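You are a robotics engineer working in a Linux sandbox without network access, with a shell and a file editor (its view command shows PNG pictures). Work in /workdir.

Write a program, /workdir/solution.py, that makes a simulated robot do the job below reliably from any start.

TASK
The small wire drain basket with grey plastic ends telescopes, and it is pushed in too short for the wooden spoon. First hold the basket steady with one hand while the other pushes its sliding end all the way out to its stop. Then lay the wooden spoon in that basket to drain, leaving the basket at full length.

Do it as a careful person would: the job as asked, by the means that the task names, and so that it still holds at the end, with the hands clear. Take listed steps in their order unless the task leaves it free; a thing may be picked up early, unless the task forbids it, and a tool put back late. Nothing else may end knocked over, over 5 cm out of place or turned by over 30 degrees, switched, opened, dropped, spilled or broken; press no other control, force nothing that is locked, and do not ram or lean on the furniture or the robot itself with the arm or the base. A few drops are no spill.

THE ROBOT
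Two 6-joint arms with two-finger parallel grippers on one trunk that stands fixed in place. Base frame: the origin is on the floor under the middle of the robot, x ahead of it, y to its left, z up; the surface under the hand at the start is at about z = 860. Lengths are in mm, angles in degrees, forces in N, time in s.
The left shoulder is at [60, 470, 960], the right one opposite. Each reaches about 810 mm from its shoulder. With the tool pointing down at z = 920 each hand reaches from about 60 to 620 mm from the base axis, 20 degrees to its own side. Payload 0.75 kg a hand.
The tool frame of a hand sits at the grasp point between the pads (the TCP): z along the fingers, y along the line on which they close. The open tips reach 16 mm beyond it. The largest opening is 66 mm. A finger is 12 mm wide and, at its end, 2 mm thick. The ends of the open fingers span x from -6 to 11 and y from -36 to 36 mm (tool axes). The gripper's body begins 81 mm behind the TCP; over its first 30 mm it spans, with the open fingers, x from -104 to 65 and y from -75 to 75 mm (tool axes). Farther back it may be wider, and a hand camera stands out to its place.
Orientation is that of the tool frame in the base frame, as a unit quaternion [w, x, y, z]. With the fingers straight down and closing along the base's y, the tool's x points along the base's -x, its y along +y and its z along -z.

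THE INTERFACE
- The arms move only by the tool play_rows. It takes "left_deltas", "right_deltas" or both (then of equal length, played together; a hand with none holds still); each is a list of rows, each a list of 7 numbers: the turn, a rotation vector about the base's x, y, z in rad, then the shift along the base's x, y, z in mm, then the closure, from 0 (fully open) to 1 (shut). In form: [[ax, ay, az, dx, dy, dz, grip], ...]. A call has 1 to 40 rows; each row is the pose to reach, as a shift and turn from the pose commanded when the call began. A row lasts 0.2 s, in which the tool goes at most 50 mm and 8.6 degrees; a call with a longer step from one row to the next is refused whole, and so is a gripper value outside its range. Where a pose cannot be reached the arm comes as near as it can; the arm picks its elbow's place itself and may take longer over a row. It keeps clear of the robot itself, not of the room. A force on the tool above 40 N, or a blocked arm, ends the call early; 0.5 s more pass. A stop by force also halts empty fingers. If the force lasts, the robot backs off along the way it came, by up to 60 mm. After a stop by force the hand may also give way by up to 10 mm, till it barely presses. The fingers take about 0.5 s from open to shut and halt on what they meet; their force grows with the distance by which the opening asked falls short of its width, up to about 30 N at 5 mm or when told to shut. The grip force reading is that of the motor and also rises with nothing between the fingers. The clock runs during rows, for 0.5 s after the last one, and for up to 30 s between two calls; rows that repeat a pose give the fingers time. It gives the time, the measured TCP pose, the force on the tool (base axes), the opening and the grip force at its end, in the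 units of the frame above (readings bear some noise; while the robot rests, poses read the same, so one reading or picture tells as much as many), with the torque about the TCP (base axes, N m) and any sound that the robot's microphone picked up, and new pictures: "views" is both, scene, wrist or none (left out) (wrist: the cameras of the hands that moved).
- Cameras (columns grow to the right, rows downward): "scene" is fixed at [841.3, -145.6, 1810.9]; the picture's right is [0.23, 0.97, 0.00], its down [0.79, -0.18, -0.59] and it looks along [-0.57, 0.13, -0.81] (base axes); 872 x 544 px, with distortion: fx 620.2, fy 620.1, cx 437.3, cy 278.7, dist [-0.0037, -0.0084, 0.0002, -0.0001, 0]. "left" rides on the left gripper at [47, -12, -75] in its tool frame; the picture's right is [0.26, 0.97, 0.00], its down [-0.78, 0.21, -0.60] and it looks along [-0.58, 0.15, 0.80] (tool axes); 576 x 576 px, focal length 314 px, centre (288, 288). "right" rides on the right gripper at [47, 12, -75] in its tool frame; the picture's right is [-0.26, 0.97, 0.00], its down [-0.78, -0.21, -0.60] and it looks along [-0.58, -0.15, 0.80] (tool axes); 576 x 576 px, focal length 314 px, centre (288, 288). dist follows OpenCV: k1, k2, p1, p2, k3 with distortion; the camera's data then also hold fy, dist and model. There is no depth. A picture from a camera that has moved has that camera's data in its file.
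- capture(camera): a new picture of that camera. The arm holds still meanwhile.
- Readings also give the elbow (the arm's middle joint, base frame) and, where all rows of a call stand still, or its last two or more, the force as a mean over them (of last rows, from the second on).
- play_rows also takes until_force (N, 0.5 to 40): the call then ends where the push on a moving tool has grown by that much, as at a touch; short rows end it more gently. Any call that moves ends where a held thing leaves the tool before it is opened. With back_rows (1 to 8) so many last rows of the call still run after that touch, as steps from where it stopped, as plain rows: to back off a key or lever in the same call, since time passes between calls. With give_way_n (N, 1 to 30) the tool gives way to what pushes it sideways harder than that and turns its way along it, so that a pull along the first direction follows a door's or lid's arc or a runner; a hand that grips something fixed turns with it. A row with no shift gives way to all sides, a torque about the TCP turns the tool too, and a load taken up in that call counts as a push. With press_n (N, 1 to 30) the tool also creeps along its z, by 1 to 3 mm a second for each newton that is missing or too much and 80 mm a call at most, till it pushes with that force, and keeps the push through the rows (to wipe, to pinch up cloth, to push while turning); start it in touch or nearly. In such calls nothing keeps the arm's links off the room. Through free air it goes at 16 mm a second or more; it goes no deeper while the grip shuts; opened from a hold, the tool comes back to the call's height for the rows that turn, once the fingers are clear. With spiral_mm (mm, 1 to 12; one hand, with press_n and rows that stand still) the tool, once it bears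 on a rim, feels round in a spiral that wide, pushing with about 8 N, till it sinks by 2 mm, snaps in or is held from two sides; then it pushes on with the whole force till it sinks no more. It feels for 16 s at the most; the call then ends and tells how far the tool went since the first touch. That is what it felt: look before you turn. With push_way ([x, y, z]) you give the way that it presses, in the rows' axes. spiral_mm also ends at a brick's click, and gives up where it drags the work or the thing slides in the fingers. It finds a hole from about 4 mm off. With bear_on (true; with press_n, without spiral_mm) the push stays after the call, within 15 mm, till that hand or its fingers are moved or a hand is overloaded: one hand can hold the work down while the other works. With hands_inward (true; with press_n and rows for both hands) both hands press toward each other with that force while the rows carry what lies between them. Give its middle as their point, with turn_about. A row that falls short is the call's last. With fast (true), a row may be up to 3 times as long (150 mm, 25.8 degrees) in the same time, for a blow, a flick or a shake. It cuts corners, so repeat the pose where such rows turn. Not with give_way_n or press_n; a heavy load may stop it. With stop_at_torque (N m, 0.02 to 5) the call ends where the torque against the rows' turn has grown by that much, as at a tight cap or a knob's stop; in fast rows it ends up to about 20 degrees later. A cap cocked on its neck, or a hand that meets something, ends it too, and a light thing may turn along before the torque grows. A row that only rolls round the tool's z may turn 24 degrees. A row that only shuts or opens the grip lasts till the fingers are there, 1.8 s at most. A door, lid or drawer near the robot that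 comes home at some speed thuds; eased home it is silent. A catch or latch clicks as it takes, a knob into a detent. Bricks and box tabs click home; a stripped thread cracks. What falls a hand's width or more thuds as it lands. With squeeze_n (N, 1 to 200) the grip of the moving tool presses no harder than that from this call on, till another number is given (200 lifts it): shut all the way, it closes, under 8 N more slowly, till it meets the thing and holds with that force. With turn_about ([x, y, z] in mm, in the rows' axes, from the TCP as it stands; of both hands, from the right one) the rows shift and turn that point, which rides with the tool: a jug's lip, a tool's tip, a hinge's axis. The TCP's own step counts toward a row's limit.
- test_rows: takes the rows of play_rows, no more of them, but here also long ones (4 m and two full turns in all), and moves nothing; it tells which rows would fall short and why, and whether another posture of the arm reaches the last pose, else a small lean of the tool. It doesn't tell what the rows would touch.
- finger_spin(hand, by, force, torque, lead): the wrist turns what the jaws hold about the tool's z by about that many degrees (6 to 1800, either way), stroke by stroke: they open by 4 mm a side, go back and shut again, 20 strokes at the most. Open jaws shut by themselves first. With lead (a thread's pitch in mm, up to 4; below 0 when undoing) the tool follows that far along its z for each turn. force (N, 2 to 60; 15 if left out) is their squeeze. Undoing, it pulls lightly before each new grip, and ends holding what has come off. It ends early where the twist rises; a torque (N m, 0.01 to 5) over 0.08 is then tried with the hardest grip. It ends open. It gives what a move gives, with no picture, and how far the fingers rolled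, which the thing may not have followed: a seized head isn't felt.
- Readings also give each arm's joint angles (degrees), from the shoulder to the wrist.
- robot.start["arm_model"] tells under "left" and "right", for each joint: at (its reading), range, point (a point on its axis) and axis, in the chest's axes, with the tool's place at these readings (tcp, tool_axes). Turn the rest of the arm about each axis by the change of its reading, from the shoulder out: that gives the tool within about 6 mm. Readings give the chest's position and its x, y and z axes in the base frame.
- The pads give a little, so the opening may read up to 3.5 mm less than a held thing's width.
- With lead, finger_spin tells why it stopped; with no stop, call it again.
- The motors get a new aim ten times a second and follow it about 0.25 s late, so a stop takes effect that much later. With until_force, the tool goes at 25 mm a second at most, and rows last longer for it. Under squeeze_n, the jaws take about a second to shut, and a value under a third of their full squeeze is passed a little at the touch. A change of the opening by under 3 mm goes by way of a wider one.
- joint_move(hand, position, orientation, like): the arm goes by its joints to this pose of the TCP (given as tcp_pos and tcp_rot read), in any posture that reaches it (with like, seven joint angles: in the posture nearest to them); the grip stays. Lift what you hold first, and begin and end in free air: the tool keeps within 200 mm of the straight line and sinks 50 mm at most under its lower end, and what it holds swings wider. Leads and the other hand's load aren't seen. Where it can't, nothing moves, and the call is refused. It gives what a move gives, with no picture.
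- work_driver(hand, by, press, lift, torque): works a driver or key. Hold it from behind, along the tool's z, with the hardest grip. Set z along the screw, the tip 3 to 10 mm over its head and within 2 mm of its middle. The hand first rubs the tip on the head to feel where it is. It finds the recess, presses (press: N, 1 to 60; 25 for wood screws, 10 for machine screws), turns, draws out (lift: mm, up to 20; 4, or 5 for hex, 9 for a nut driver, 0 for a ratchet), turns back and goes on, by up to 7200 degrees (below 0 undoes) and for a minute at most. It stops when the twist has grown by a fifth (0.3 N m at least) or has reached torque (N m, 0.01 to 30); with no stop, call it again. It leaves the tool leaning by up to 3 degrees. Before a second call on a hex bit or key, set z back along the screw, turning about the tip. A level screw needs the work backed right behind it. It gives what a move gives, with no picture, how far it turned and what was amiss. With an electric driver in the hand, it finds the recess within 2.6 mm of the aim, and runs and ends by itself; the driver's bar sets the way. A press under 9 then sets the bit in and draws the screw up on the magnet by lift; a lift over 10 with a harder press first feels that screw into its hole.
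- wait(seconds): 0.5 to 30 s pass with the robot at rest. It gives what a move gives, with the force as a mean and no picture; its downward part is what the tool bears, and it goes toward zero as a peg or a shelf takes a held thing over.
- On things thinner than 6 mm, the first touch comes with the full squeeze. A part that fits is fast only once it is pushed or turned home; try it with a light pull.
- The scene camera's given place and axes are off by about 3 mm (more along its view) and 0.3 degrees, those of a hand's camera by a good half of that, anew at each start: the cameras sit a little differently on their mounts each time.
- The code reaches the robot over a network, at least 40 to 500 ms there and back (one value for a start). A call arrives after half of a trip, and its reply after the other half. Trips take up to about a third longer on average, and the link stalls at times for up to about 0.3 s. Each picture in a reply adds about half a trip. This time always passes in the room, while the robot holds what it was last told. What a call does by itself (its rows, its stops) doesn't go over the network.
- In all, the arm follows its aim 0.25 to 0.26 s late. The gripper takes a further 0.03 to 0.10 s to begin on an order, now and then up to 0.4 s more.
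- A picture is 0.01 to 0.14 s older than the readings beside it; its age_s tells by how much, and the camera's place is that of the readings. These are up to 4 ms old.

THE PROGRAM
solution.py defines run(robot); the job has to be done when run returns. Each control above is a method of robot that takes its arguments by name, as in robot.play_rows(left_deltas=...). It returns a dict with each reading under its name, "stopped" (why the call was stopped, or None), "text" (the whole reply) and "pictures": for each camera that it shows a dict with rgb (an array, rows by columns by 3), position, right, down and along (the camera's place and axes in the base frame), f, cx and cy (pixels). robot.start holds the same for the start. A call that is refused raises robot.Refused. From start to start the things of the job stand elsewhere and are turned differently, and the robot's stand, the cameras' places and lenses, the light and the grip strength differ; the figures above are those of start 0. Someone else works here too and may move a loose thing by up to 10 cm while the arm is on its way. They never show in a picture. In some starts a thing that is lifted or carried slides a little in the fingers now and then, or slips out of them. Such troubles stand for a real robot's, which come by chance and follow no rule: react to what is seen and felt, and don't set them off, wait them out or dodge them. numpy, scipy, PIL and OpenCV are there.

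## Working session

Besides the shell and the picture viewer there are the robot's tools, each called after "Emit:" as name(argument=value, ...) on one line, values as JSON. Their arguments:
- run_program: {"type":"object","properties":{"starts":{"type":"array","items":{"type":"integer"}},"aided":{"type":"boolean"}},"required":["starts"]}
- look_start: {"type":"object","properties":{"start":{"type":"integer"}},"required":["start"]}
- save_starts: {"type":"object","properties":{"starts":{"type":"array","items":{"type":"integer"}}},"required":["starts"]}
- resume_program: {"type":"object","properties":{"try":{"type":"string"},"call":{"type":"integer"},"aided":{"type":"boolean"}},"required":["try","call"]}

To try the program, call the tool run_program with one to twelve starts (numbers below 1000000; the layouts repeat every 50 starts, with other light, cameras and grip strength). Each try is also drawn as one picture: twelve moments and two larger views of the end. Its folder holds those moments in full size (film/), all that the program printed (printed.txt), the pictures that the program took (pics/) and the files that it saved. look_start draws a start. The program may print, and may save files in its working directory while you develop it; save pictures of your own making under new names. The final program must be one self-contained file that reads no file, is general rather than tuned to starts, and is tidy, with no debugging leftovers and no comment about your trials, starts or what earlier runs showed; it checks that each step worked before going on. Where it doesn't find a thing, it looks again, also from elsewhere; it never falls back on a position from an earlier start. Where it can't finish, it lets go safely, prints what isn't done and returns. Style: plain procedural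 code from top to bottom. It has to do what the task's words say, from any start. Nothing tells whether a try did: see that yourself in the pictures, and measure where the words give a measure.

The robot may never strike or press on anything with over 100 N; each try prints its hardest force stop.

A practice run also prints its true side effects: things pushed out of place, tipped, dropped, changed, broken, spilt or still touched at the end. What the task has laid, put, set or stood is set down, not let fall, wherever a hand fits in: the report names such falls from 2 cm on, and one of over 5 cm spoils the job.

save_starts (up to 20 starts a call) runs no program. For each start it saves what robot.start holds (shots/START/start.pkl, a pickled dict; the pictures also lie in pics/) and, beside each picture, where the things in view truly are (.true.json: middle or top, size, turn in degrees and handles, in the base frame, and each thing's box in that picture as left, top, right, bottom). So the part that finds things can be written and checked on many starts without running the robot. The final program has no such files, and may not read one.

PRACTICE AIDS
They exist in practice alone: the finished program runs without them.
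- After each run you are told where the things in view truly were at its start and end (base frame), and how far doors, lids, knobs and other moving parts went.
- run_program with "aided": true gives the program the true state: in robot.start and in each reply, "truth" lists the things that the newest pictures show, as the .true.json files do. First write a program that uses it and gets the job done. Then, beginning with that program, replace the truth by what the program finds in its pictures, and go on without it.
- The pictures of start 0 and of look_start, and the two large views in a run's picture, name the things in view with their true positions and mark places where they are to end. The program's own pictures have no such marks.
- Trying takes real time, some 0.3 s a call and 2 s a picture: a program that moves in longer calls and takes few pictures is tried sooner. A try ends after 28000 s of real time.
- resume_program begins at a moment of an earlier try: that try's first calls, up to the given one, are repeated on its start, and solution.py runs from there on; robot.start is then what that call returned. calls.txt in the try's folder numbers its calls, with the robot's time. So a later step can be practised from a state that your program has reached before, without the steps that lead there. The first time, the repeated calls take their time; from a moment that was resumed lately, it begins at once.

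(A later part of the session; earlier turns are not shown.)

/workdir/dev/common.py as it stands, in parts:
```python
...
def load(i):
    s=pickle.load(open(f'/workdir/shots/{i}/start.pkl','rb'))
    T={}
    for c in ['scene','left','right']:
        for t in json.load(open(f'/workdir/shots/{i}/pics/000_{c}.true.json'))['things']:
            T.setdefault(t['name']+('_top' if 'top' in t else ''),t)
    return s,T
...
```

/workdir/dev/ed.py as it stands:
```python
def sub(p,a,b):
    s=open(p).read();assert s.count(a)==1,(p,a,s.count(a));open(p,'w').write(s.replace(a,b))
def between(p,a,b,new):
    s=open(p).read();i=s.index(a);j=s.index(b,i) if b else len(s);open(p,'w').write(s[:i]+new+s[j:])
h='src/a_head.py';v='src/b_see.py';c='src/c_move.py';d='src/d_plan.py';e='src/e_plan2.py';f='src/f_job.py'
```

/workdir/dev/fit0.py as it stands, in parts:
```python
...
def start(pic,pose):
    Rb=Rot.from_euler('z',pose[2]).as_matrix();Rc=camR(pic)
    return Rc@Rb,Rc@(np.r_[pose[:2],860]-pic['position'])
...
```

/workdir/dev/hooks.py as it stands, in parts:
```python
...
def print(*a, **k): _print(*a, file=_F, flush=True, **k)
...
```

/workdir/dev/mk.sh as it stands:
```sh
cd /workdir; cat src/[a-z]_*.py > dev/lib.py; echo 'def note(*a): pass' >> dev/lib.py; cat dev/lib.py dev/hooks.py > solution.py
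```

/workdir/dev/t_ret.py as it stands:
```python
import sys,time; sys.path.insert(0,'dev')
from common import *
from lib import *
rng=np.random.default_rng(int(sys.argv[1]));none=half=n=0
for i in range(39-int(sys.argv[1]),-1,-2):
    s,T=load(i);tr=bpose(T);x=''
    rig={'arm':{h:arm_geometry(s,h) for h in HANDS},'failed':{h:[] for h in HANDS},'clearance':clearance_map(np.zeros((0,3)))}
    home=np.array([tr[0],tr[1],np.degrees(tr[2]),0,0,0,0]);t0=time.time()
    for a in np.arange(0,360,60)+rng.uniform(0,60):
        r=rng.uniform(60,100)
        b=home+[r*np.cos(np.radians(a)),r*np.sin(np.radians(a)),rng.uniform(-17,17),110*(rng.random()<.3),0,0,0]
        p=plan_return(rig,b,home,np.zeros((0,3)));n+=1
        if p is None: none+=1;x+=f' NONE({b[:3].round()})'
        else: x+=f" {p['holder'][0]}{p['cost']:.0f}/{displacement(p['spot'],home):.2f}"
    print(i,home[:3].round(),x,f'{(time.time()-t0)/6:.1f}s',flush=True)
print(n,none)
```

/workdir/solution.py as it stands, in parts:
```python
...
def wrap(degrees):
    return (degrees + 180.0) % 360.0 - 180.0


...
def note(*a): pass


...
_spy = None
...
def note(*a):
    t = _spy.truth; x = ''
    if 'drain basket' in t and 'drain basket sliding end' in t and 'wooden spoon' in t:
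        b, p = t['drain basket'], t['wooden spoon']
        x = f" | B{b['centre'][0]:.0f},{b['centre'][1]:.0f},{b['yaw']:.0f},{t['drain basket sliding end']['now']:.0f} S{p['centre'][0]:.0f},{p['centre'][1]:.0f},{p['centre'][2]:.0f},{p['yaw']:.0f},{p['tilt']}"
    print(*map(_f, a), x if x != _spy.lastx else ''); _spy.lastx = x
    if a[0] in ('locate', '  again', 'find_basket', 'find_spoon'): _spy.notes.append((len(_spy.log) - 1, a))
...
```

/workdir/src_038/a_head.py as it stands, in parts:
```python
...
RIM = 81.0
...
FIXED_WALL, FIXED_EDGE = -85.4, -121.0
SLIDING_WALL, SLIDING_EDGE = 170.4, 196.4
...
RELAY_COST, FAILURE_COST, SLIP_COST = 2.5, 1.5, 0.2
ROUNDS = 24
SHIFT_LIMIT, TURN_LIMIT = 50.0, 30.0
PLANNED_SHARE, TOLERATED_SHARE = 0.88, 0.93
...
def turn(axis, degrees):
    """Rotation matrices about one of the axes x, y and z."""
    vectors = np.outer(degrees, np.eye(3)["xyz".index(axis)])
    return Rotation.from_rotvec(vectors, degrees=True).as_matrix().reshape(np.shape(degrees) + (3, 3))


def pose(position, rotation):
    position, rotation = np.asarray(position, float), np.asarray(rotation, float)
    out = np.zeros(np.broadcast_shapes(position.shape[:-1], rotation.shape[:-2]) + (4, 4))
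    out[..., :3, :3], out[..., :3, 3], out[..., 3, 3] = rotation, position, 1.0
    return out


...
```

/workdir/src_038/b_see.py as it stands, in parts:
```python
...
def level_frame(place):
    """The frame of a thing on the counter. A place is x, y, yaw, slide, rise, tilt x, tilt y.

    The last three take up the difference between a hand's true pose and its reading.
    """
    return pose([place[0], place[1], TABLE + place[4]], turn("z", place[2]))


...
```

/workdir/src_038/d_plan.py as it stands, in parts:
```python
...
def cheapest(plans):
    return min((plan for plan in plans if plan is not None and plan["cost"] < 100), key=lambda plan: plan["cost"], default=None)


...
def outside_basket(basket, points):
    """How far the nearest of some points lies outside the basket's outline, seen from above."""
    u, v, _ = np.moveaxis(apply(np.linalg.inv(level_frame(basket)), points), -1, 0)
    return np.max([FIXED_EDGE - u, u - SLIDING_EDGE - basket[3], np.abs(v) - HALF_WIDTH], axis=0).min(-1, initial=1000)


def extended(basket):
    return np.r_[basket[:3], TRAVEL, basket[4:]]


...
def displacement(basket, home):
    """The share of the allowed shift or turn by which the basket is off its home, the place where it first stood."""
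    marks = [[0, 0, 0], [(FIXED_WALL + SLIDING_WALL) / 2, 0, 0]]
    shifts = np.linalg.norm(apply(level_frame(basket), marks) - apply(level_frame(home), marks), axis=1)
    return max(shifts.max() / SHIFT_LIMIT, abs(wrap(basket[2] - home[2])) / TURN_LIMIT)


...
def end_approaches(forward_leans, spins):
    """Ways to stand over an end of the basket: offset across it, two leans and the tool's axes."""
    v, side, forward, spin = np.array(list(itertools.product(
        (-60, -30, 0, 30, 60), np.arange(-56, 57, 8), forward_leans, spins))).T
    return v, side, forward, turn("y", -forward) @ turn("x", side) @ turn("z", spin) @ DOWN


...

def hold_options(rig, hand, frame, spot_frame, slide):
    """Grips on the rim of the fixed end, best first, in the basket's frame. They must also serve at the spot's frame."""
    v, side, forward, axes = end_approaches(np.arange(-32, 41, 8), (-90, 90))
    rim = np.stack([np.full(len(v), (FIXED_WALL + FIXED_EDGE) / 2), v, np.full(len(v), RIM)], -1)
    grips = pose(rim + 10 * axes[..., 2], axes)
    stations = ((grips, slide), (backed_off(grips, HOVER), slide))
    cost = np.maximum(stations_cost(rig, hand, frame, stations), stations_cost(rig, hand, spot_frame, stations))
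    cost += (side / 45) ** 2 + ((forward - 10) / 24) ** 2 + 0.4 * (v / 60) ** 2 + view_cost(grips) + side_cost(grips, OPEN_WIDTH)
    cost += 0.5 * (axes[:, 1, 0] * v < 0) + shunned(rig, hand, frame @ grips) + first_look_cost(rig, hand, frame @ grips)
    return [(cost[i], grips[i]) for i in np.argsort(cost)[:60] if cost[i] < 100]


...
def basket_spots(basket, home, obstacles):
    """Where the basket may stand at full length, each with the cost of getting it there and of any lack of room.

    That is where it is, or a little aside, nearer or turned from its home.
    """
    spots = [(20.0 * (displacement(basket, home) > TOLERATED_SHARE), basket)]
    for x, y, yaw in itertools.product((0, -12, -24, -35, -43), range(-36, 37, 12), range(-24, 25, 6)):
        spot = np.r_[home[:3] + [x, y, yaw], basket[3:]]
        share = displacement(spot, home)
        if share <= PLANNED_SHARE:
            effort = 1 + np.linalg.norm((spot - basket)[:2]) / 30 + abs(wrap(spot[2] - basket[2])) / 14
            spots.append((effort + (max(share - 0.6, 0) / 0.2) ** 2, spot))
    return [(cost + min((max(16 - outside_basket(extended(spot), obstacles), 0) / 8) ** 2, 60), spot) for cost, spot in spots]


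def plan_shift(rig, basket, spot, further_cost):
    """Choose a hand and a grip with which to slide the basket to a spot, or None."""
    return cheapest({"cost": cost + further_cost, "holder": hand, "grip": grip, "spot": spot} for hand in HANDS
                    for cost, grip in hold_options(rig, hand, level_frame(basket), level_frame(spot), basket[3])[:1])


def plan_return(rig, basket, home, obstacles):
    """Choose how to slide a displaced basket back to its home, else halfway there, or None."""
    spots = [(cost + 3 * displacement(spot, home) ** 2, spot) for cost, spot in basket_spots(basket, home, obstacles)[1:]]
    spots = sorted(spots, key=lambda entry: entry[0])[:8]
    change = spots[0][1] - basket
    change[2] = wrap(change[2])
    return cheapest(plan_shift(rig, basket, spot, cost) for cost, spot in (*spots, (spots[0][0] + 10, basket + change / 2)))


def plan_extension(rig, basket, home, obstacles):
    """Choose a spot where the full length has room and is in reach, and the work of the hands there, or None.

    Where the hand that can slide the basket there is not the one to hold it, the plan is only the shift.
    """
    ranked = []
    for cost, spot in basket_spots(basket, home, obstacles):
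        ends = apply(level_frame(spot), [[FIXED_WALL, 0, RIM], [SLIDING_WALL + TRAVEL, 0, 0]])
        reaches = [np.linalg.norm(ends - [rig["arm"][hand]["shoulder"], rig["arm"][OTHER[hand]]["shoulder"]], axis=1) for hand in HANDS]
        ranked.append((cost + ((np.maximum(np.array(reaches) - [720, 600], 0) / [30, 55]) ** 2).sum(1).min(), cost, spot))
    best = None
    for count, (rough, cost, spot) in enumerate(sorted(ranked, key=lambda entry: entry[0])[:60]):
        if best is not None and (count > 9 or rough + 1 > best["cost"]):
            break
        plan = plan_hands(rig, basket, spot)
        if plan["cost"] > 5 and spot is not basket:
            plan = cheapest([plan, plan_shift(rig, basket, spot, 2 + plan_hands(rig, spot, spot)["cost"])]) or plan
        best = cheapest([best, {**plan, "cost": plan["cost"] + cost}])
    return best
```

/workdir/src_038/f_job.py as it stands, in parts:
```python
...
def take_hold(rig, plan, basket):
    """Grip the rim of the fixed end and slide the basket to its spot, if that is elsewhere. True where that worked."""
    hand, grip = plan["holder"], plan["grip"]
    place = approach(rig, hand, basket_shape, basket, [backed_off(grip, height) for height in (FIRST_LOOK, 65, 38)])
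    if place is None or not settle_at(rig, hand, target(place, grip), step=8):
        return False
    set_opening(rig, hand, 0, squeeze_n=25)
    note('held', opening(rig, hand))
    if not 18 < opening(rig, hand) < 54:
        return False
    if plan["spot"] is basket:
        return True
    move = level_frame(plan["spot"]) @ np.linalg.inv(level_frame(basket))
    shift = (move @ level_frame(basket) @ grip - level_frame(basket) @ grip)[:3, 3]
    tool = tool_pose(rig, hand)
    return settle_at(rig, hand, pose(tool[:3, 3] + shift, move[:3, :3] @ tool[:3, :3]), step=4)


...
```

View /workdir/runs/038_start304/film.png

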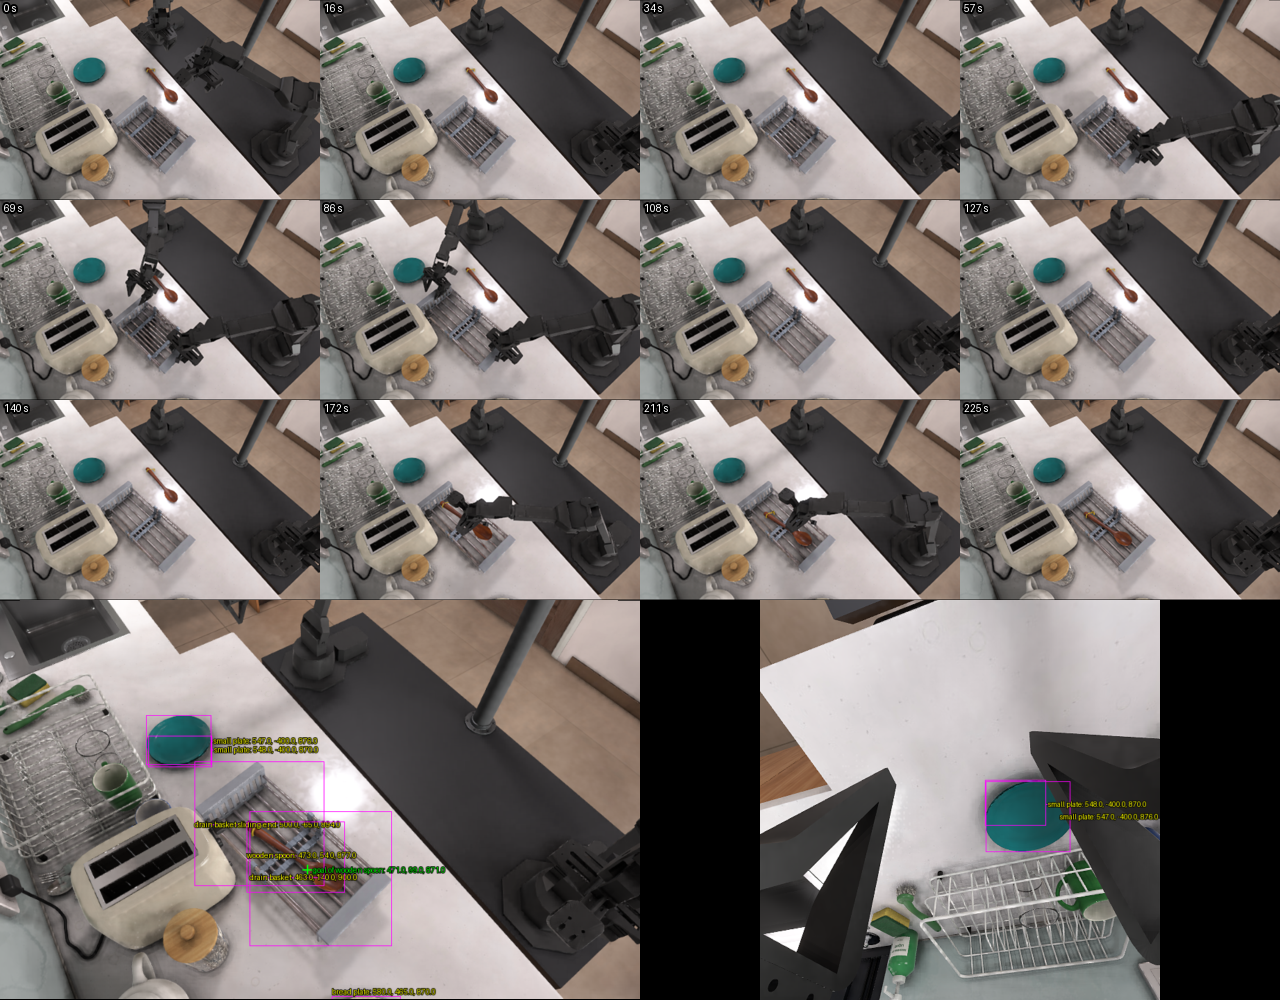

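```bash
cd /workdir && cat > /tmp/e4.py <<'EOF'
import sys; sys.path.insert(0,'dev')
from ed import *
between(d,'def hold_options(','    stations = ((grips, slide)','''def hold_options(rig, hand, frame, spot_frame, slide, end="fixed"):
    """Grips on the rim of one end, best first, in the basket's frame. They must also serve at the spot's frame."""
    v, side, forward, axes = end_approaches(np.arange(-32, 41, 8), (-90, 90))
    u, yaw = ((FIXED_WALL + FIXED_EDGE) / 2, 0) if end == "fixed" else ((SLIDING_WALL + SLIDING_EDGE) / 2 + slide, 180)
    grips = pose([u, 0, RIM], turn("z", yaw)) @ pose(np.outer(v, [0, 1, 0]) + 10 * axes[..., 2], axes)
''')
between(d,'def plan_shift(','def plan_extension(','''def plan_shift(rig, basket, spot, further_cost):
    """Choose a hand and a grip with which to slide the basket to a spot, or None."""
    return cheapest({"cost": cost + end_cost + further_cost, "holder": hand, "grip": grip, "spot": spot}
                    for hand in HANDS for end, end_cost in END_COSTS.items()
                    for cost, grip in hold_options(rig, hand, level_frame(basket), level_frame(spot), basket[3], end)[:1])


def plan_return(rig, basket, home, obstacles):
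    """Choose how to slide a displaced basket back to its home, or None."""
    spots = [(cost + 3 * displacement(spot, home) ** 2, spot) for cost, spot in basket_spots(basket, home, obstacles)[1:]]
    return cheapest(plan_shift(rig, basket, spot, cost) for cost, spot in sorted(spots, key=lambda entry: entry[0])[:6])


''')
sub(d,'effort = 1 + np.linalg','effort = 0.3 + np.linalg')
sub(d,'max(16 - outside_basket(extended(spot)','max(18 - outside_basket(extended(spot)')
sub(h,'ROUNDS = 24\n','END_COSTS = {"fixed": 0.0, "sliding": 6.0}\nROUNDS = 24\n')
sub(f,'"""Grip the rim of the fixed end and slide','"""Grip the rim of the planned end and slide')
EOF
python3 /tmp/e4.py; sh dev/mk.sh
sed -i "s/x+=f\" {p\['holder'\]\[0\]}/x+=f\" {p['holder'][0]}{'S' if p['grip'][0,3]>0 else ''}/" dev/t_ret.py
export OMP_NUM_THREADS=1; python3 dev/t_ret.py 0 > dev/o0.txt & python3 dev/t_ret.py 1 > dev/o1.txt; wait; cat dev/o0.txt dev/o1.txt | grep -E "S|NONE|^120"; cat dev/drop2.py; cat dev/views.py; python3 -c "
import pickle;S=pickle.load(open('dev/surveys.pkl','rb'));print(len(S),[(k,e['run'][5:]) for k,e in enumerate(S)])"
```

```text
37 [493. 120. 179.]  lS9/0.42 l7/0.24 l7/0.40 l7/0.25 l7/0.33 lS9/0.24 4.0s
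15 [511.  55. 176.]  lS9/0.24 l7/0.54 lS9/0.48 l8/0.51 rS10/0.42 lS10/0.00 3.6s
120 0
120 0

_carry = carry; _dropped = []
def _k(): return int(abs(_spy.start['pictures']['scene']['position'][0]) * 10)
def carry(rig, plan, basket, goal):
    if _dropped or 'bed' not in plan: return _carry(rig, plan, basket, goal)
    _dropped.append(1); hand = plan['hand']
    path = level_route(rig["arm"][hand], tool_pose(rig, hand), goal, held_points(plan), basket)
    share = (0.3, 0.45, 0.6, 0.7, 0.8)[_k() % 5]
    play(rig, hand, path[:int(share * len(path)) + 1])
    set_opening(rig, hand, 45); note('dropped', share, tool_pose(rig, hand)[:3, 3])
    return False
_put_back = put_back; _faked = []
def put_back(rig, basket, spoon, homes):
    if not _faked and _k() % 3 == 0:
        _faked.append(1)
        for i in range(len(homes)): homes[i] = np.r_[basket[:3] + [-30, -45 * (-1) ** (_k() // 3), 5], homes[i][3:]]
        note('faked', homes[0])
    return _put_back(rig, basket, spoon, homes)
import sys,glob; sys.path.insert(0,'dev')
from common import *
from lib import *
np.set_printoptions(suppress=True,linewidth=200)
def toolof(r,h):
    w,x,y,z=r[h+'_tcp_rot'];return pose(r[h+'_tcp_pos'],Rotation.from_quat([x,y,z,w]).as_matrix())
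def entries(run):
    L=pickle.load(open(run+'/log.pkl','rb'));N=pickle.load(open(run+'/notes.pkl','rb'));D={}
    for i,a in N:
        if a[0]=='locate': D[i]=dict(kind=a[2][:-6],place=a[3],match=a[4])
        elif a[0]=='  again': D[i].update(place=a[1],match=a[2])
        else: D[i]=dict(kind='scene_'+a[0][5:],place=a[1],match=a[2])
    out=[]
    for i,(n,c,p,r,t) in enumerate(L):
        e=D.get(i,dict(kind='other'));e.update(run=run,n=n,cam=c,pic=p,read=r,truth=t);out.append(e)
    return out
def rgbof(e): return cv2.imdecode(e['pic']['rgb'],1)
def viewof(e):
    p={**e['pic'],'rgb':rgbof(e)};c=e['cam']
    return make_view(p) if c=='scene' else make_view(p,toolof(e['read'],c),e['read'][c+'_grip_width'])
def overlay(e,V,shape,place):
    im=rgbof(e)[...,::-1].copy();d=cv2.resize(draw(V,shape,place),im.shape[1::-1])
    cs,_=cv2.findContours((d>0.5).astype(np.uint8),cv2.RETR_LIST,cv2.CHAIN_APPROX_NONE);cv2.drawContours(im,cs,-1,(0,255,0),1);return im
def sheet(ims,n,sc,f='dev/m0.png'):
    ims=[cv2.resize(i,None,fx=sc,fy=sc,interpolation=cv2.INTER_AREA) for i in ims]
    while len(ims)%n: ims.append(0*ims[0])
    cv2.imwrite(f,np.vstack([np.hstack(ims[i:i+n]) for i in range(0,len(ims),n)]))
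def heat(e,V,stuff):
    a,u=V[stuff];g=np.clip(a/0.2*255+ (60 if stuff=='plastic' else 0),0,255).astype(np.uint8);im=np.dstack([g,g,g]);im[u==0]=(90,0,0);return cv2.resize(im,rgbof(e).shape[1::-1])Traceback (most recent call last):
  File "<string>", line 2, in <module>
    import pickle;S=pickle.load(open('dev/surveys.pkl','rb'));print(len(S),[(k,e['run'][5:]) for k,e in enumerate(S)])
                                ~~~~^^^^^^^^^^^^^^^^^^^^^^^^
FileNotFoundError: [Errno 2] No such file or directory: 'dev/surveys.pkl'
```

```bash
cd /workdir && cat > dev/fake_home.py <<'EOF'

_put_back = put_back; _faked = []
def _k(): return int(abs(_spy.start['pictures']['scene']['position'][0]) * 10)
def put_back(rig, basket, spoon, home):
    if abs(wrap(home[2])) > 120:
        END_COSTS.update(fixed=8.0, sliding=0.0)
        if not _faked and (basket[3] > 100) == bool(_k() % 2):
            _faked.append(1)
            home = np.r_[basket[:3] + [-45, 55, 8], home[3:]]
            note('faked', home)
    done = _put_back(rig, basket, spoon, home)
    END_COSTS.update(fixed=0.0, sliding=6.0)
    return done
EOF
sh dev/mk.sh; cat dev/fake_home.py >> solution.py
```

```text
(no output)
```

Emit:
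run_program(starts=[365,387,353,367,376,415,369,374,352,358,379,354], aided=true)

```text
start 365: the program ran to its end; ended at 405 s after 150 calls; force stops 0; side effects: none; picture: runs/039_start365/film.png
truly, at the start (base frame, mm): drain basket middle [511.0, 55.0, 900.0], turned 176.0 degrees; drain basket sliding end middle [412.0, 62.0, 894.0], slid to -0.0 (shut 0.0, open 110.0); wooden spoon middle [326.0, -164.0, 869.0], turned -90.0 degrees; drain basket top [469.0, 58.0, 871.0], turned 176.0 degrees; toaster browning dial middle [651.0, -110.0, 898.0], turned to 100.0 degrees (shut 0.0, open 250.0); toaster cancel button middle [655.0, -50.0, 898.0], slid to -0.0 (shut 0.0, open 2.0)
truly, at the end (base frame, mm): drain basket middle [502.0, 65.0, 900.0], turned 176.0 degrees; drain basket sliding end middle [294.0, 79.0, 893.0], slid to 110.0 (shut 0.0, open 110.0); wooden spoon middle [378.0, 51.0, 877.0], turned 1.0 degrees; drain basket top [460.0, 68.0, 870.0], turned 176.0 degrees; small plate middle [597.0, -450.0, 876.0], turned -160.0 degrees; small plate middle [598.0, -450.0, 870.0], turned 180.0 degrees; dishcloth middle [584.0, 580.0, 863.0]; slice of bread middle [630.0, 416.0, 873.0]; bread plate middle [630.0, 415.0, 870.0], turned 180.0 degrees
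truly, parts that move: drain basket sliding end slides from 0 (shut) to 110 (open) mm: -0 at the start, -0 to 110 on the way, 110 at the end; toaster browning dial turns from 0 (shut) to 250 (open) degrees: 100 at the start, 100 to 100 on the way, 100 at the end; toaster cancel button slides from 0 (shut) to 2 (open) mm: -0 at the start, -0 to -0 on the way, -0 at the end; tea drawer slides from 0 (shut) to 420 (open) mm: 0 at the start, 0 to 0 on the way, 0 at the end; toaster lever slides from 0 (shut) to 76 (open) mm: -0 at the start, -0 to -0 on the way, -0 at the end

start 387: the program ran to its end; ended at 459 s after 175 calls; force stops 0; side effects: none; picture: runs/039_start387/film.png
truly, at the start (base frame, mm): drain basket middle [493.0, 120.0, 900.0], turned 179.0 degrees; drain basket sliding end middle [394.0, 122.0, 894.0], slid to -0.0 (shut 0.0, open 110.0); wooden spoon middle [291.0, -167.0, 869.0], turned -67.0 degrees; drain basket top [451.0, 121.0, 871.0], turned 179.0 degrees; slice of bread middle [580.0, 416.0, 873.0]; toaster cancel button middle [605.0, -50.0, 898.0], slid to -0.0 (shut 0.0, open 2.0); toaster browning dial middle [602.0, -110.0, 898.0], turned to 100.0 degrees (shut 0.0, open 250.0); bread plate middle [580.0, 415.0, 870.0], turned 180.0 degrees; toaster lever middle [711.0, -80.0, 986.0], slid to -0.0 (shut 0.0, open 76.0)
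truly, at the end (base frame, mm): drain basket middle [490.0, 122.0, 900.0], turned 178.0 degrees; drain basket sliding end middle [282.0, 128.0, 894.0], slid to 109.3 (shut 0.0, open 110.0); wooden spoon middle [388.0, 114.0, 880.0], turned 1.0 degrees; drain basket top [448.0, 123.0, 871.0], turned 178.0 degrees; small plate middle [547.0, -450.0, 876.0], turned -160.0 degrees; small plate middle [548.0, -450.0, 870.0], turned 180.0 degrees; dishcloth middle [534.0, 581.0, 863.0]; slice of bread middle [580.0, 416.0, 873.0]; bread plate middle [580.0, 415.0, 870.0], turned 180.0 degrees
truly, parts that move: drain basket sliding end slides from 0 (shut) to 110 (open) mm: -0 at the start, -0.2 to 110 on the way, 109.3 at the end; toaster cancel button slides from 0 (shut) to 2 (open) mm: -0 at the start, -0 to -0 on the way, -0 at the end; toaster browning dial turns from 0 (shut) to 250 (open) degrees: 100 at the start, 100 to 100 on the way, 100 at the end; toaster lever slides from 0 (shut) to 76 (open) mm: -0 at the start, -0 to -0 on the way, -0 at the end; tea drawer slides from 0 (shut) to 420 (open) mm: 0 at the start, 0 to 0 on the way, 0 at the end

start 353: the program ran to its end; ended at 292 s after 129 calls; force stops 0; side effects: none; picture: runs/039_start353/film.png
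truly, at the start (base frame, mm): drain basket middle [439.0, 174.0, 900.0], turned -175.0 degrees; drain basket sliding end middle [340.0, 165.0, 894.0], slid to -0.0 (shut 0.0, open 110.0); wooden spoon middle [278.0, -109.0, 869.0], turned -120.0 degrees; drain basket top [397.0, 171.0, 871.0], turned -175.0 degrees; small plate middle [547.0, -400.0, 876.0], turned -160.0 degrees; small plate middle [548.0, -400.0, 870.0], turned 180.0 degrees; slice of bread middle [580.0, 466.0, 873.0]; bread plate middle [580.0, 465.0, 870.0], turned 180.0 degrees
truly, at the end (base frame, mm): drain basket middle [426.0, 194.0, 900.0], turned -174.0 degrees; drain basket sliding end middle [218.0, 173.0, 893.0], slid to 109.4 (shut 0.0, open 110.0); wooden spoon middle [322.0, 197.0, 878.0], turned -177.0 degrees; drain basket top [384.0, 190.0, 870.0], turned -174.0 degrees; slice of bread middle [580.0, 466.0, 873.0]; bread plate middle [580.0, 465.0, 870.0], turned 180.0 degrees; dishcloth middle [534.0, 631.0, 863.0]; small plate middle [547.0, -400.0, 876.0], turned -160.0 degrees; small plate middle [548.0, -400.0, 870.0], turned 180.0 degrees
truly, parts that move: drain basket sliding end slides from 0 (shut) to 110 (open) mm: -0 at the start, -0.4 to 110 on the way, 109.4 at the end; toaster cancel button slides from 0 (shut) to 2 (open) mm: -0 at the start, -0 to -0 on the way, -0 at the end; toaster browning dial turns from 0 (shut) to 250 (open) degrees: 100 at the start, 100 to 100 on the way, 100 at the end; toaster lever slides from 0 (shut) to 76 (open) mm: -0 at the start, -0 to -0 on the way, -0 at the end; tea drawer slides from 0 (shut) to 420 (open) mm: 0 at the start, 0 to 0 on the way, 0 at the end

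start 367: the program ran to its end; ended at 481 s after 201 calls; force stops 0; side effects: none; picture: runs/039_start367/film.png
truly, at the start (base frame, mm): drain basket middle [389.0, 153.0, 900.0], turned -162.0 degrees; drain basket sliding end middle [295.0, 121.0, 894.0], slid to 0.0 (shut 0.0, open 110.0); wooden spoon middle [244.0, -125.0, 869.0], turned -78.0 degrees; drain basket top [349.0, 139.0, 871.0], turned -162.0 degrees; toaster browning dial middle [602.0, -10.0, 898.0], turned to 100.0 degrees (shut 0.0, open 250.0); toaster cancel button middle [605.0, 50.0, 898.0], slid to -0.0 (shut 0.0, open 2.0)
truly, at the end (base frame, mm): drain basket middle [371.0, 172.0, 900.0], turned -160.0 degrees; drain basket sliding end middle [176.0, 99.0, 892.0], slid to 109.8 (shut 0.0, open 110.0); wooden spoon middle [263.0, 108.0, 878.0], turned 12.0 degrees; drain basket top [332.0, 158.0, 870.0], turned -160.0 degrees; small plate middle [547.0, -350.0, 876.0], turned -160.0 degrees; small plate middle [548.0, -350.0, 870.0], turned 180.0 degrees; slice of bread middle [580.0, 516.0, 873.0]; bread plate middle [580.0, 515.0, 870.0], turned 180.0 degrees; dishcloth middle [535.0, 680.0, 863.0]
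truly, parts that move: drain basket sliding end slides from 0 (shut) to 110 (open) mm: 0 at the start, -0.4 to 110 on the way, 109.8 at the end; toaster browning dial turns from 0 (shut) to 250 (open) degrees: 100 at the start, 100 to 100 on the way, 100 at the end; toaster cancel button slides from 0 (shut) to 2 (open) mm: -0 at the start, -0 to -0 on the way, -0 at the end; tea drawer slides from 0 (shut) to 420 (open) mm: 0 at the start, 0 to 0 on the way, 0 at the end; toaster lever slides from 0 (shut) to 76 (open) mm: -0 at the start, -0 to -0 on the way, -0 at the end; cutlery drawer slides from 0 (shut) to 420 (open) mm: 0 at the start, 0 to 0 on the way, 0 at the end

start 376: the program ran to its end; ended at 508 s after 202 calls; force stops 0; side effects: none; picture: runs/039_start376/film.png
truly, at the start (base frame, mm): drain basket middle [476.0, 100.0, 900.0], turned 128.0 degrees; drain basket sliding end middle [415.0, 179.0, 894.0], slid to -0.0 (shut 0.0, open 110.0); wooden spoon middle [333.0, -238.0, 869.0], turned -102.0 degrees; drain basket top [450.0, 134.0, 871.0], turned 128.0 degrees; toaster cancel button middle [655.0, -50.0, 898.0], slid to -0.0 (shut 0.0, open 2.0); toaster browning dial middle [652.0, -110.0, 898.0], turned to 100.0 degrees (shut 0.0, open 250.0)
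truly, at the end (base frame, mm): drain basket middle [453.0, 120.0, 900.0], turned 129.0 degrees; drain basket sliding end middle [322.0, 283.0, 894.0], slid to 110.0 (shut 0.0, open 110.0); wooden spoon middle [387.0, 197.0, 876.0], turned -51.0 degrees; drain basket top [427.0, 153.0, 871.0], turned 129.0 degrees; small plate middle [597.0, -450.0, 876.0], turned -160.0 degrees; small plate middle [598.0, -450.0, 870.0], turned 180.0 degrees; dishcloth middle [584.0, 581.0, 863.0]; slice of bread middle [630.0, 416.0, 873.0]; bread plate middle [630.0, 415.0, 870.0], turned 180.0 degrees
truly, parts that move: drain basket sliding end slides from 0 (shut) to 110 (open) mm: -0 at the start, -0.4 to 110 on the way, 110 at the end; toaster cancel button slides from 0 (shut) to 2 (open) mm: -0 at the start, -0 to -0 on the way, -0 at the end; toaster browning dial turns from 0 (shut) to 250 (open) degrees: 100 at the start, 100 to 100 on the way, 100 at the end; tea drawer slides from 0 (shut) to 420 (open) mm: 0 at the start, 0 to 0 on the way, 0 at the end; toaster lever slides from 0 (shut) to 76 (open) mm: -0 at the start, -0 to -0 on the way, -0 at the end

start 415: the program ran to its end; ended at 496 s after 175 calls; force stops 0; side effects: none; picture: runs/039_start415/film.png
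truly, at the start (base frame, mm): drain basket middle [511.0, 55.0, 900.0], turned 176.0 degrees; drain basket sliding end middle [412.0, 62.0, 894.0], slid to -0.0 (shut 0.0, open 110.0); wooden spoon middle [326.0, -164.0, 869.0], turned -90.0 degrees; drain basket top [469.0, 58.0, 871.0], turned 176.0 degrees; toaster browning dial middle [651.0, -110.0, 898.0], turned to 100.0 degrees (shut 0.0, open 250.0); toaster cancel button middle [655.0, -50.0, 898.0], slid to -0.0 (shut 0.0, open 2.0)
truly, at the end (base frame, mm): drain basket middle [498.0, 71.0, 900.0], turned 177.0 degrees; drain basket sliding end middle [289.0, 82.0, 893.0], slid to 110.0 (shut 0.0, open 110.0); wooden spoon middle [372.0, 59.0, 877.0], turned 1.0 degrees; drain basket top [456.0, 73.0, 870.0], turned 177.0 degrees; small plate middle [597.0, -450.0, 876.0], turned -160.0 degrees; small plate middle [598.0, -450.0, 870.0], turned 180.0 degrees; bread plate middle [630.0, 415.0, 870.0], turned 180.0 degrees
truly, parts that move: drain basket sliding end slides from 0 (shut) to 110 (open) mm: -0 at the start, -0.3 to 110 on the way, 110 at the end; toaster browning dial turns from 0 (shut) to 250 (open) degrees: 100 at the start, 100 to 100 on the way, 100 at the end; toaster cancel button slides from 0 (shut) to 2 (open) mm: -0 at the start, -0 to -0 on the way, -0 at the end; tea drawer slides from 0 (shut) to 420 (open) mm: 0 at the start, 0 to 0 on the way, 0 at the end; toaster lever slides from 0 (shut) to 76 (open) mm: -0 at the start, -0 to -0 on the way, -0 at the end; cup drawer slides from 0 (shut) to 420 (open) mm: 0 at the start, 0 to 0 on the way, 0 at the end; cutlery drawer slides from 0 (shut) to 420 (open) mm: 0 at the start, 0 to 0 on the way, 0 at the end

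start 369: the program ran to its end; ended at 518 s after 171 calls; force stops 0; side effects: none; picture: runs/039_start369/film.png
truly, at the start (base frame, mm): drain basket middle [411.0, 96.0, 900.0], turned -32.0 degrees; drain basket sliding end middle [495.0, 43.0, 894.0], slid to -0.0 (shut 0.0, open 110.0); wooden spoon middle [285.0, -213.0, 869.0], turned -44.0 degrees; drain basket top [447.0, 73.0, 871.0], turned -32.0 degrees; toaster cancel button middle [605.0, -100.0, 898.0], slid to -0.0 (shut 0.0, open 2.0); toaster browning dial middle [602.0, -160.0, 898.0], turned to 100.0 degrees (shut 0.0, open 250.0)
truly, at the end (base frame, mm): drain basket middle [381.0, 106.0, 900.0], turned -9.0 degrees; drain basket sliding end middle [588.0, 75.0, 894.0], slid to 110.0 (shut 0.0, open 110.0); wooden spoon middle [474.0, 84.0, 877.0], turned -7.0 degrees; drain basket top [423.0, 100.0, 871.0], turned -9.0 degrees; small plate middle [547.0, -500.0, 876.0], turned -160.0 degrees; dishcloth middle [534.0, 531.0, 863.0]; small plate middle [548.0, -500.0, 870.0], turned 180.0 degrees; slice of bread middle [580.0, 366.0, 873.0]; bread plate middle [580.0, 365.0, 870.0], turned 180.0 degrees
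truly, parts that move: drain basket sliding end slides from 0 (shut) to 110 (open) mm: -0 at the start, -0.3 to 110 on the way, 110 at the end; toaster cancel button slides from 0 (shut) to 2 (open) mm: -0 at the start, -0 to -0 on the way, -0 at the end; toaster browning dial turns from 0 (shut) to 250 (open) degrees: 100 at the start, 100 to 100 on the way, 100 at the end; toaster lever slides from 0 (shut) to 76 (open) mm: -0 at the start, -0 to -0 on the way, -0 at the end; tea drawer slides from 0 (shut) to 420 (open) mm: 0 at the start, 0 to 0 on the way, 0 at the end

start 374: the program ran to its end; ended at 390 s after 156 calls; force stops 0; side effects: none; picture: runs/039_start374/film.png
truly, at the start (base frame, mm): drain basket middle [378.0, 224.0, 900.0], turned -28.0 degrees; drain basket sliding end middle [466.0, 177.0, 894.0], slid to -0.0 (shut 0.0, open 110.0); wooden spoon middle [274.0, -185.0, 869.0], turned -74.0 degrees; drain basket top [415.0, 204.0, 871.0], turned -28.0 degrees; toaster cancel button middle [605.0, 50.0, 898.0], slid to -0.0 (shut 0.0, open 2.0); toaster browning dial middle [602.0, -10.0, 898.0], turned to 100.0 degrees (shut 0.0, open 250.0)
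truly, at the end (base frame, mm): drain basket middle [372.0, 251.0, 900.0], turned -3.0 degrees; drain basket sliding end middle [581.0, 239.0, 894.0], slid to 110.0 (shut 0.0, open 110.0); wooden spoon middle [471.0, 240.0, 877.0], turned -4.0 degrees; drain basket top [415.0, 248.0, 871.0], turned -3.0 degrees; small plate middle [547.0, -350.0, 876.0], turned -160.0 degrees; small plate middle [548.0, -350.0, 870.0], turned 180.0 degrees; bread plate middle [580.0, 515.0, 870.0], turned 180.0 degrees
truly, parts that move: drain basket sliding end slides from 0 (shut) to 110 (open) mm: -0 at the start, -0.1 to 110 on the way, 110 at the end; toaster cancel button slides from 0 (shut) to 2 (open) mm: -0 at the start, -0 to -0 on the way, -0 at the end; toaster browning dial turns from 0 (shut) to 250 (open) degrees: 100 at the start, 100 to 100 on the way, 100 at the end; toaster lever slides from 0 (shut) to 76 (open) mm: -0 at the start, -0 to -0 on the way, -0 at the end; tea drawer slides from 0 (shut) to 420 (open) mm: 0 at the start, 0 to 0 on the way, 0 at the end

start 352: the program ran to its end; ended at 508 s after 172 calls; force stops 1, the hardest at 40 N; side effects: none; picture: runs/039_start352/film.png
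truly, at the start (base frame, mm): drain basket middle [421.0, 67.0, 900.0], turned 2.0 degrees; drain basket sliding end middle [520.0, 70.0, 894.0], slid to -0.0 (shut 0.0, open 110.0); wooden spoon middle [295.0, -188.0, 869.0], turned -90.0 degrees; drain basket top [463.0, 68.0, 871.0], turned 2.0 degrees; toaster cancel button middle [605.0, -100.0, 898.0], slid to -0.0 (shut 0.0, open 2.0); toaster browning dial middle [601.0, -160.0, 898.0], turned to 100.0 degrees (shut 0.0, open 250.0)
truly, at the end (base frame, mm): drain basket middle [427.0, 71.0, 900.0], turned 19.0 degrees; drain basket sliding end middle [624.0, 138.0, 894.0], slid to 110.0 (shut 0.0, open 110.0); wooden spoon middle [509.0, 93.0, 877.0], turned 6.0 degrees; drain basket top [467.0, 84.0, 871.0], turned 19.0 degrees; small plate middle [547.0, -500.0, 876.0], turned -160.0 degrees; small plate middle [548.0, -500.0, 870.0], turned 180.0 degrees
truly, parts that move: drain basket sliding end slides from 0 (shut) to 110 (open) mm: -0 at the start, -0.3 to 110 on the way, 110 at the end; toaster cancel button slides from 0 (shut) to 2 (open) mm: -0 at the start, -0 to -0 on the way, -0 at the end; toaster browning dial turns from 0 (shut) to 250 (open) degrees: 100 at the start, 100 to 100 on the way, 100 at the end; toaster lever slides from 0 (shut) to 76 (open) mm: -0 at the start, -0 to -0 on the way, -0 at the end; tea drawer slides from 0 (shut) to 420 (open) mm: 0 at the start, 0 to 0 on the way, 0 at the end

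start 358: the program ran to its end; ended at 239 s after 99 calls; force stops 0; side effects: none; picture: runs/039_start358/film.png
truly, at the start (base frame, mm): drain basket middle [491.0, 225.0, 900.0], turned 13.0 degrees; drain basket sliding end middle [587.0, 247.0, 894.0], slid to -0.0 (shut 0.0, open 110.0); wooden spoon middle [296.0, -61.0, 869.0], turned -99.0 degrees; drain basket top [532.0, 234.0, 871.0], turned 13.0 degrees; small plate middle [597.0, -350.0, 876.0], turned -160.0 degrees; small plate middle [598.0, -350.0, 870.0], turned 180.0 degrees
truly, at the end (base frame, mm): drain basket middle [468.0, 220.0, 900.0], turned 24.0 degrees; drain basket sliding end middle [659.0, 305.0, 894.0], slid to 110.0 (shut 0.0, open 110.0); wooden spoon middle [560.0, 253.0, 877.0], turned 25.0 degrees; drain basket top [506.0, 237.0, 871.0], turned 24.0 degrees; slice of bread middle [630.0, 516.0, 873.0]; bread plate middle [630.0, 515.0, 870.0], turned 180.0 degrees; dishcloth middle [584.0, 681.0, 863.0]
truly, parts that move: drain basket sliding end slides from 0 (shut) to 110 (open) mm: -0 at the start, -0 to 110 on the way, 110 at the end; toaster lever slides from 0 (shut) to 76 (open) mm: -0 at the start, -0 to -0 on the way, -0 at the end; toaster browning dial turns from 0 (shut) to 250 (open) degrees: 100 at the start, 100 to 100 on the way, 100 at the end; toaster cancel button slides from 0 (shut) to 2 (open) mm: -0 at the start, -0 to -0 on the way, -0 at the end; tea drawer slides from 0 (shut) to 420 (open) mm: 0 at the start, 0 to 0 on the way, 0 at the end

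start 379: the program ran to its end; ended at 424 s after 172 calls; force stops 0; side effects: none; picture: runs/039_start379/film.png
truly, at the start (base frame, mm): drain basket middle [494.0, 147.0, 900.0], turned 20.0 degrees; drain basket sliding end middle [587.0, 181.0, 894.0], slid to -0.0 (shut 0.0, open 110.0); wooden spoon middle [339.0, -198.0, 869.0], turned -61.0 degrees; drain basket top [534.0, 162.0, 871.0], turned 20.0 degrees; toaster browning dial middle [652.0, -60.0, 898.0], turned to 100.0 degrees (shut 0.0, open 250.0); toaster cancel button middle [655.0, 0.0, 898.0], slid to -0.0 (shut 0.0, open 2.0); slice of bread middle [630.0, 466.0, 873.0]
truly, at the end (base frame, mm): drain basket middle [488.0, 155.0, 900.0], turned 25.0 degrees; drain basket sliding end middle [678.0, 242.0, 894.0], slid to 110.0 (shut 0.0, open 110.0); wooden spoon middle [564.0, 198.0, 880.0], turned 26.0 degrees; drain basket top [526.0, 173.0, 871.0], turned 25.0 degrees; small plate middle [597.0, -400.0, 876.0], turned -160.0 degrees; small plate middle [598.0, -400.0, 870.0], turned 180.0 degrees; slice of bread middle [630.0, 466.0, 873.0]; dishcloth middle [584.0, 631.0, 863.0]; bread plate middle [630.0, 465.0, 870.0], turned 180.0 degrees
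truly, parts that move: drain basket sliding end slides from 0 (shut) to 110 (open) mm: -0 at the start, -0.6 to 110 on the way, 110 at the end; toaster browning dial turns from 0 (shut) to 250 (open) degrees: 100 at the start, 100 to 100 on the way, 100 at the end; toaster cancel button slides from 0 (shut) to 2 (open) mm: -0 at the start, -0 to -0 on the way, -0 at the end; toaster lever slides from 0 (shut) to 76 (open) mm: -0 at the start, -0 to -0 on the way, -0 at the end; tea drawer slides from 0 (shut) to 420 (open) mm: 0 at the start, 0 to 0 on the way, 0 at the end

start 354: the program ran to its end; ended at 268 s after 94 calls; force stops 0; side effects: none; picture: runs/039_start354/film.png
truly, at the start (base frame, mm): drain basket middle [465.0, 144.0, 900.0], turned -79.0 degrees; drain basket sliding end middle [484.0, 47.0, 894.0], slid to -0.0 (shut 0.0, open 110.0); wooden spoon middle [276.0, -114.0, 869.0], turned -90.0 degrees; drain basket top [473.0, 103.0, 871.0], turned -79.0 degrees; toaster cancel button middle [605.0, 0.0, 898.0], slid to -0.0 (shut 0.0, open 2.0); toaster browning dial middle [602.0, -60.0, 898.0], turned to 100.0 degrees (shut 0.0, open 250.0)
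truly, at the end (base frame, mm): drain basket middle [470.0, 141.0, 900.0], turned -84.0 degrees; drain basket sliding end middle [492.0, -67.0, 894.0], slid to 110.0 (shut 0.0, open 110.0); wooden spoon middle [477.0, 44.0, 877.0], turned -72.0 degrees; drain basket top [475.0, 99.0, 871.0], turned -84.0 degrees; small plate middle [547.0, -400.0, 876.0], turned -160.0 degrees; small plate middle [548.0, -400.0, 870.0], turned 180.0 degrees; slice of bread middle [580.0, 466.0, 873.0]; bread plate middle [580.0, 465.0, 870.0], turned 180.0 degrees; dishcloth middle [534.0, 630.0, 863.0]
truly, parts that move: drain basket sliding end slides from 0 (shut) to 110 (open) mm: -0 at the start, -0.2 to 110 on the way, 110 at the end; toaster cancel button slides from 0 (shut) to 2 (open) mm: -0 at the start, -0 to -0 on the way, -0 at the end; toaster browning dial turns from 0 (shut) to 250 (open) degrees: 100 at the start, 100 to 100 on the way, 100 at the end; toaster lever slides from 0 (shut) to 76 (open) mm: -0 at the start, -0 to -0 on the way, -0 at the end; tea drawer slides from 0 (shut) to 420 (open) mm: 0 at the start, 0 to 0 on the way, 0 at the end
```

```bash
cd /workdir && ls && cat dev/final.py && wc -l src/*.py && ls runs | tail -5
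```

```text
dev
pics
runs
shots
solution.py
src
src_015
src_021
src_023
src_029
src_037
src_038
src_old
start0
import glob,re,ast
parts=[]
for f in sorted(glob.glob('src/[a-z]_*.py')):
    parts.append('\n'.join(l for l in open(f).read().split('\n') if not re.match(r'\s*note\(',l)).strip('\n'))
s='\n\n\n'.join(parts)+'\n'
tree=ast.parse(s)
names={n.id for n in ast.walk(tree) if isinstance(n,ast.Name) and isinstance(n.ctx,ast.Load)}
defs=[n.name for n in tree.body if isinstance(n,ast.FunctionDef)]+[t.id for n in tree.body if isinstance(n,ast.Assign) for x in n.targets for t in ast.walk(x) if isinstance(t,ast.Name)]
print('unused',[d for d in defs if d not in names],'lines',s.count('\n'),'longest',max(map(len,s.split('\n'))), 'note' in names)
open('solution.py','w').write(s)
   75 src/a_head.py
  301 src/b_see.py
  170 src/c_move.py
  342 src/d_plan.py
  115 src/e_plan2.py
  405 src/f_job.py
 1408 total
039_start374
039_start376
039_start379
039_start387
039_start415
```

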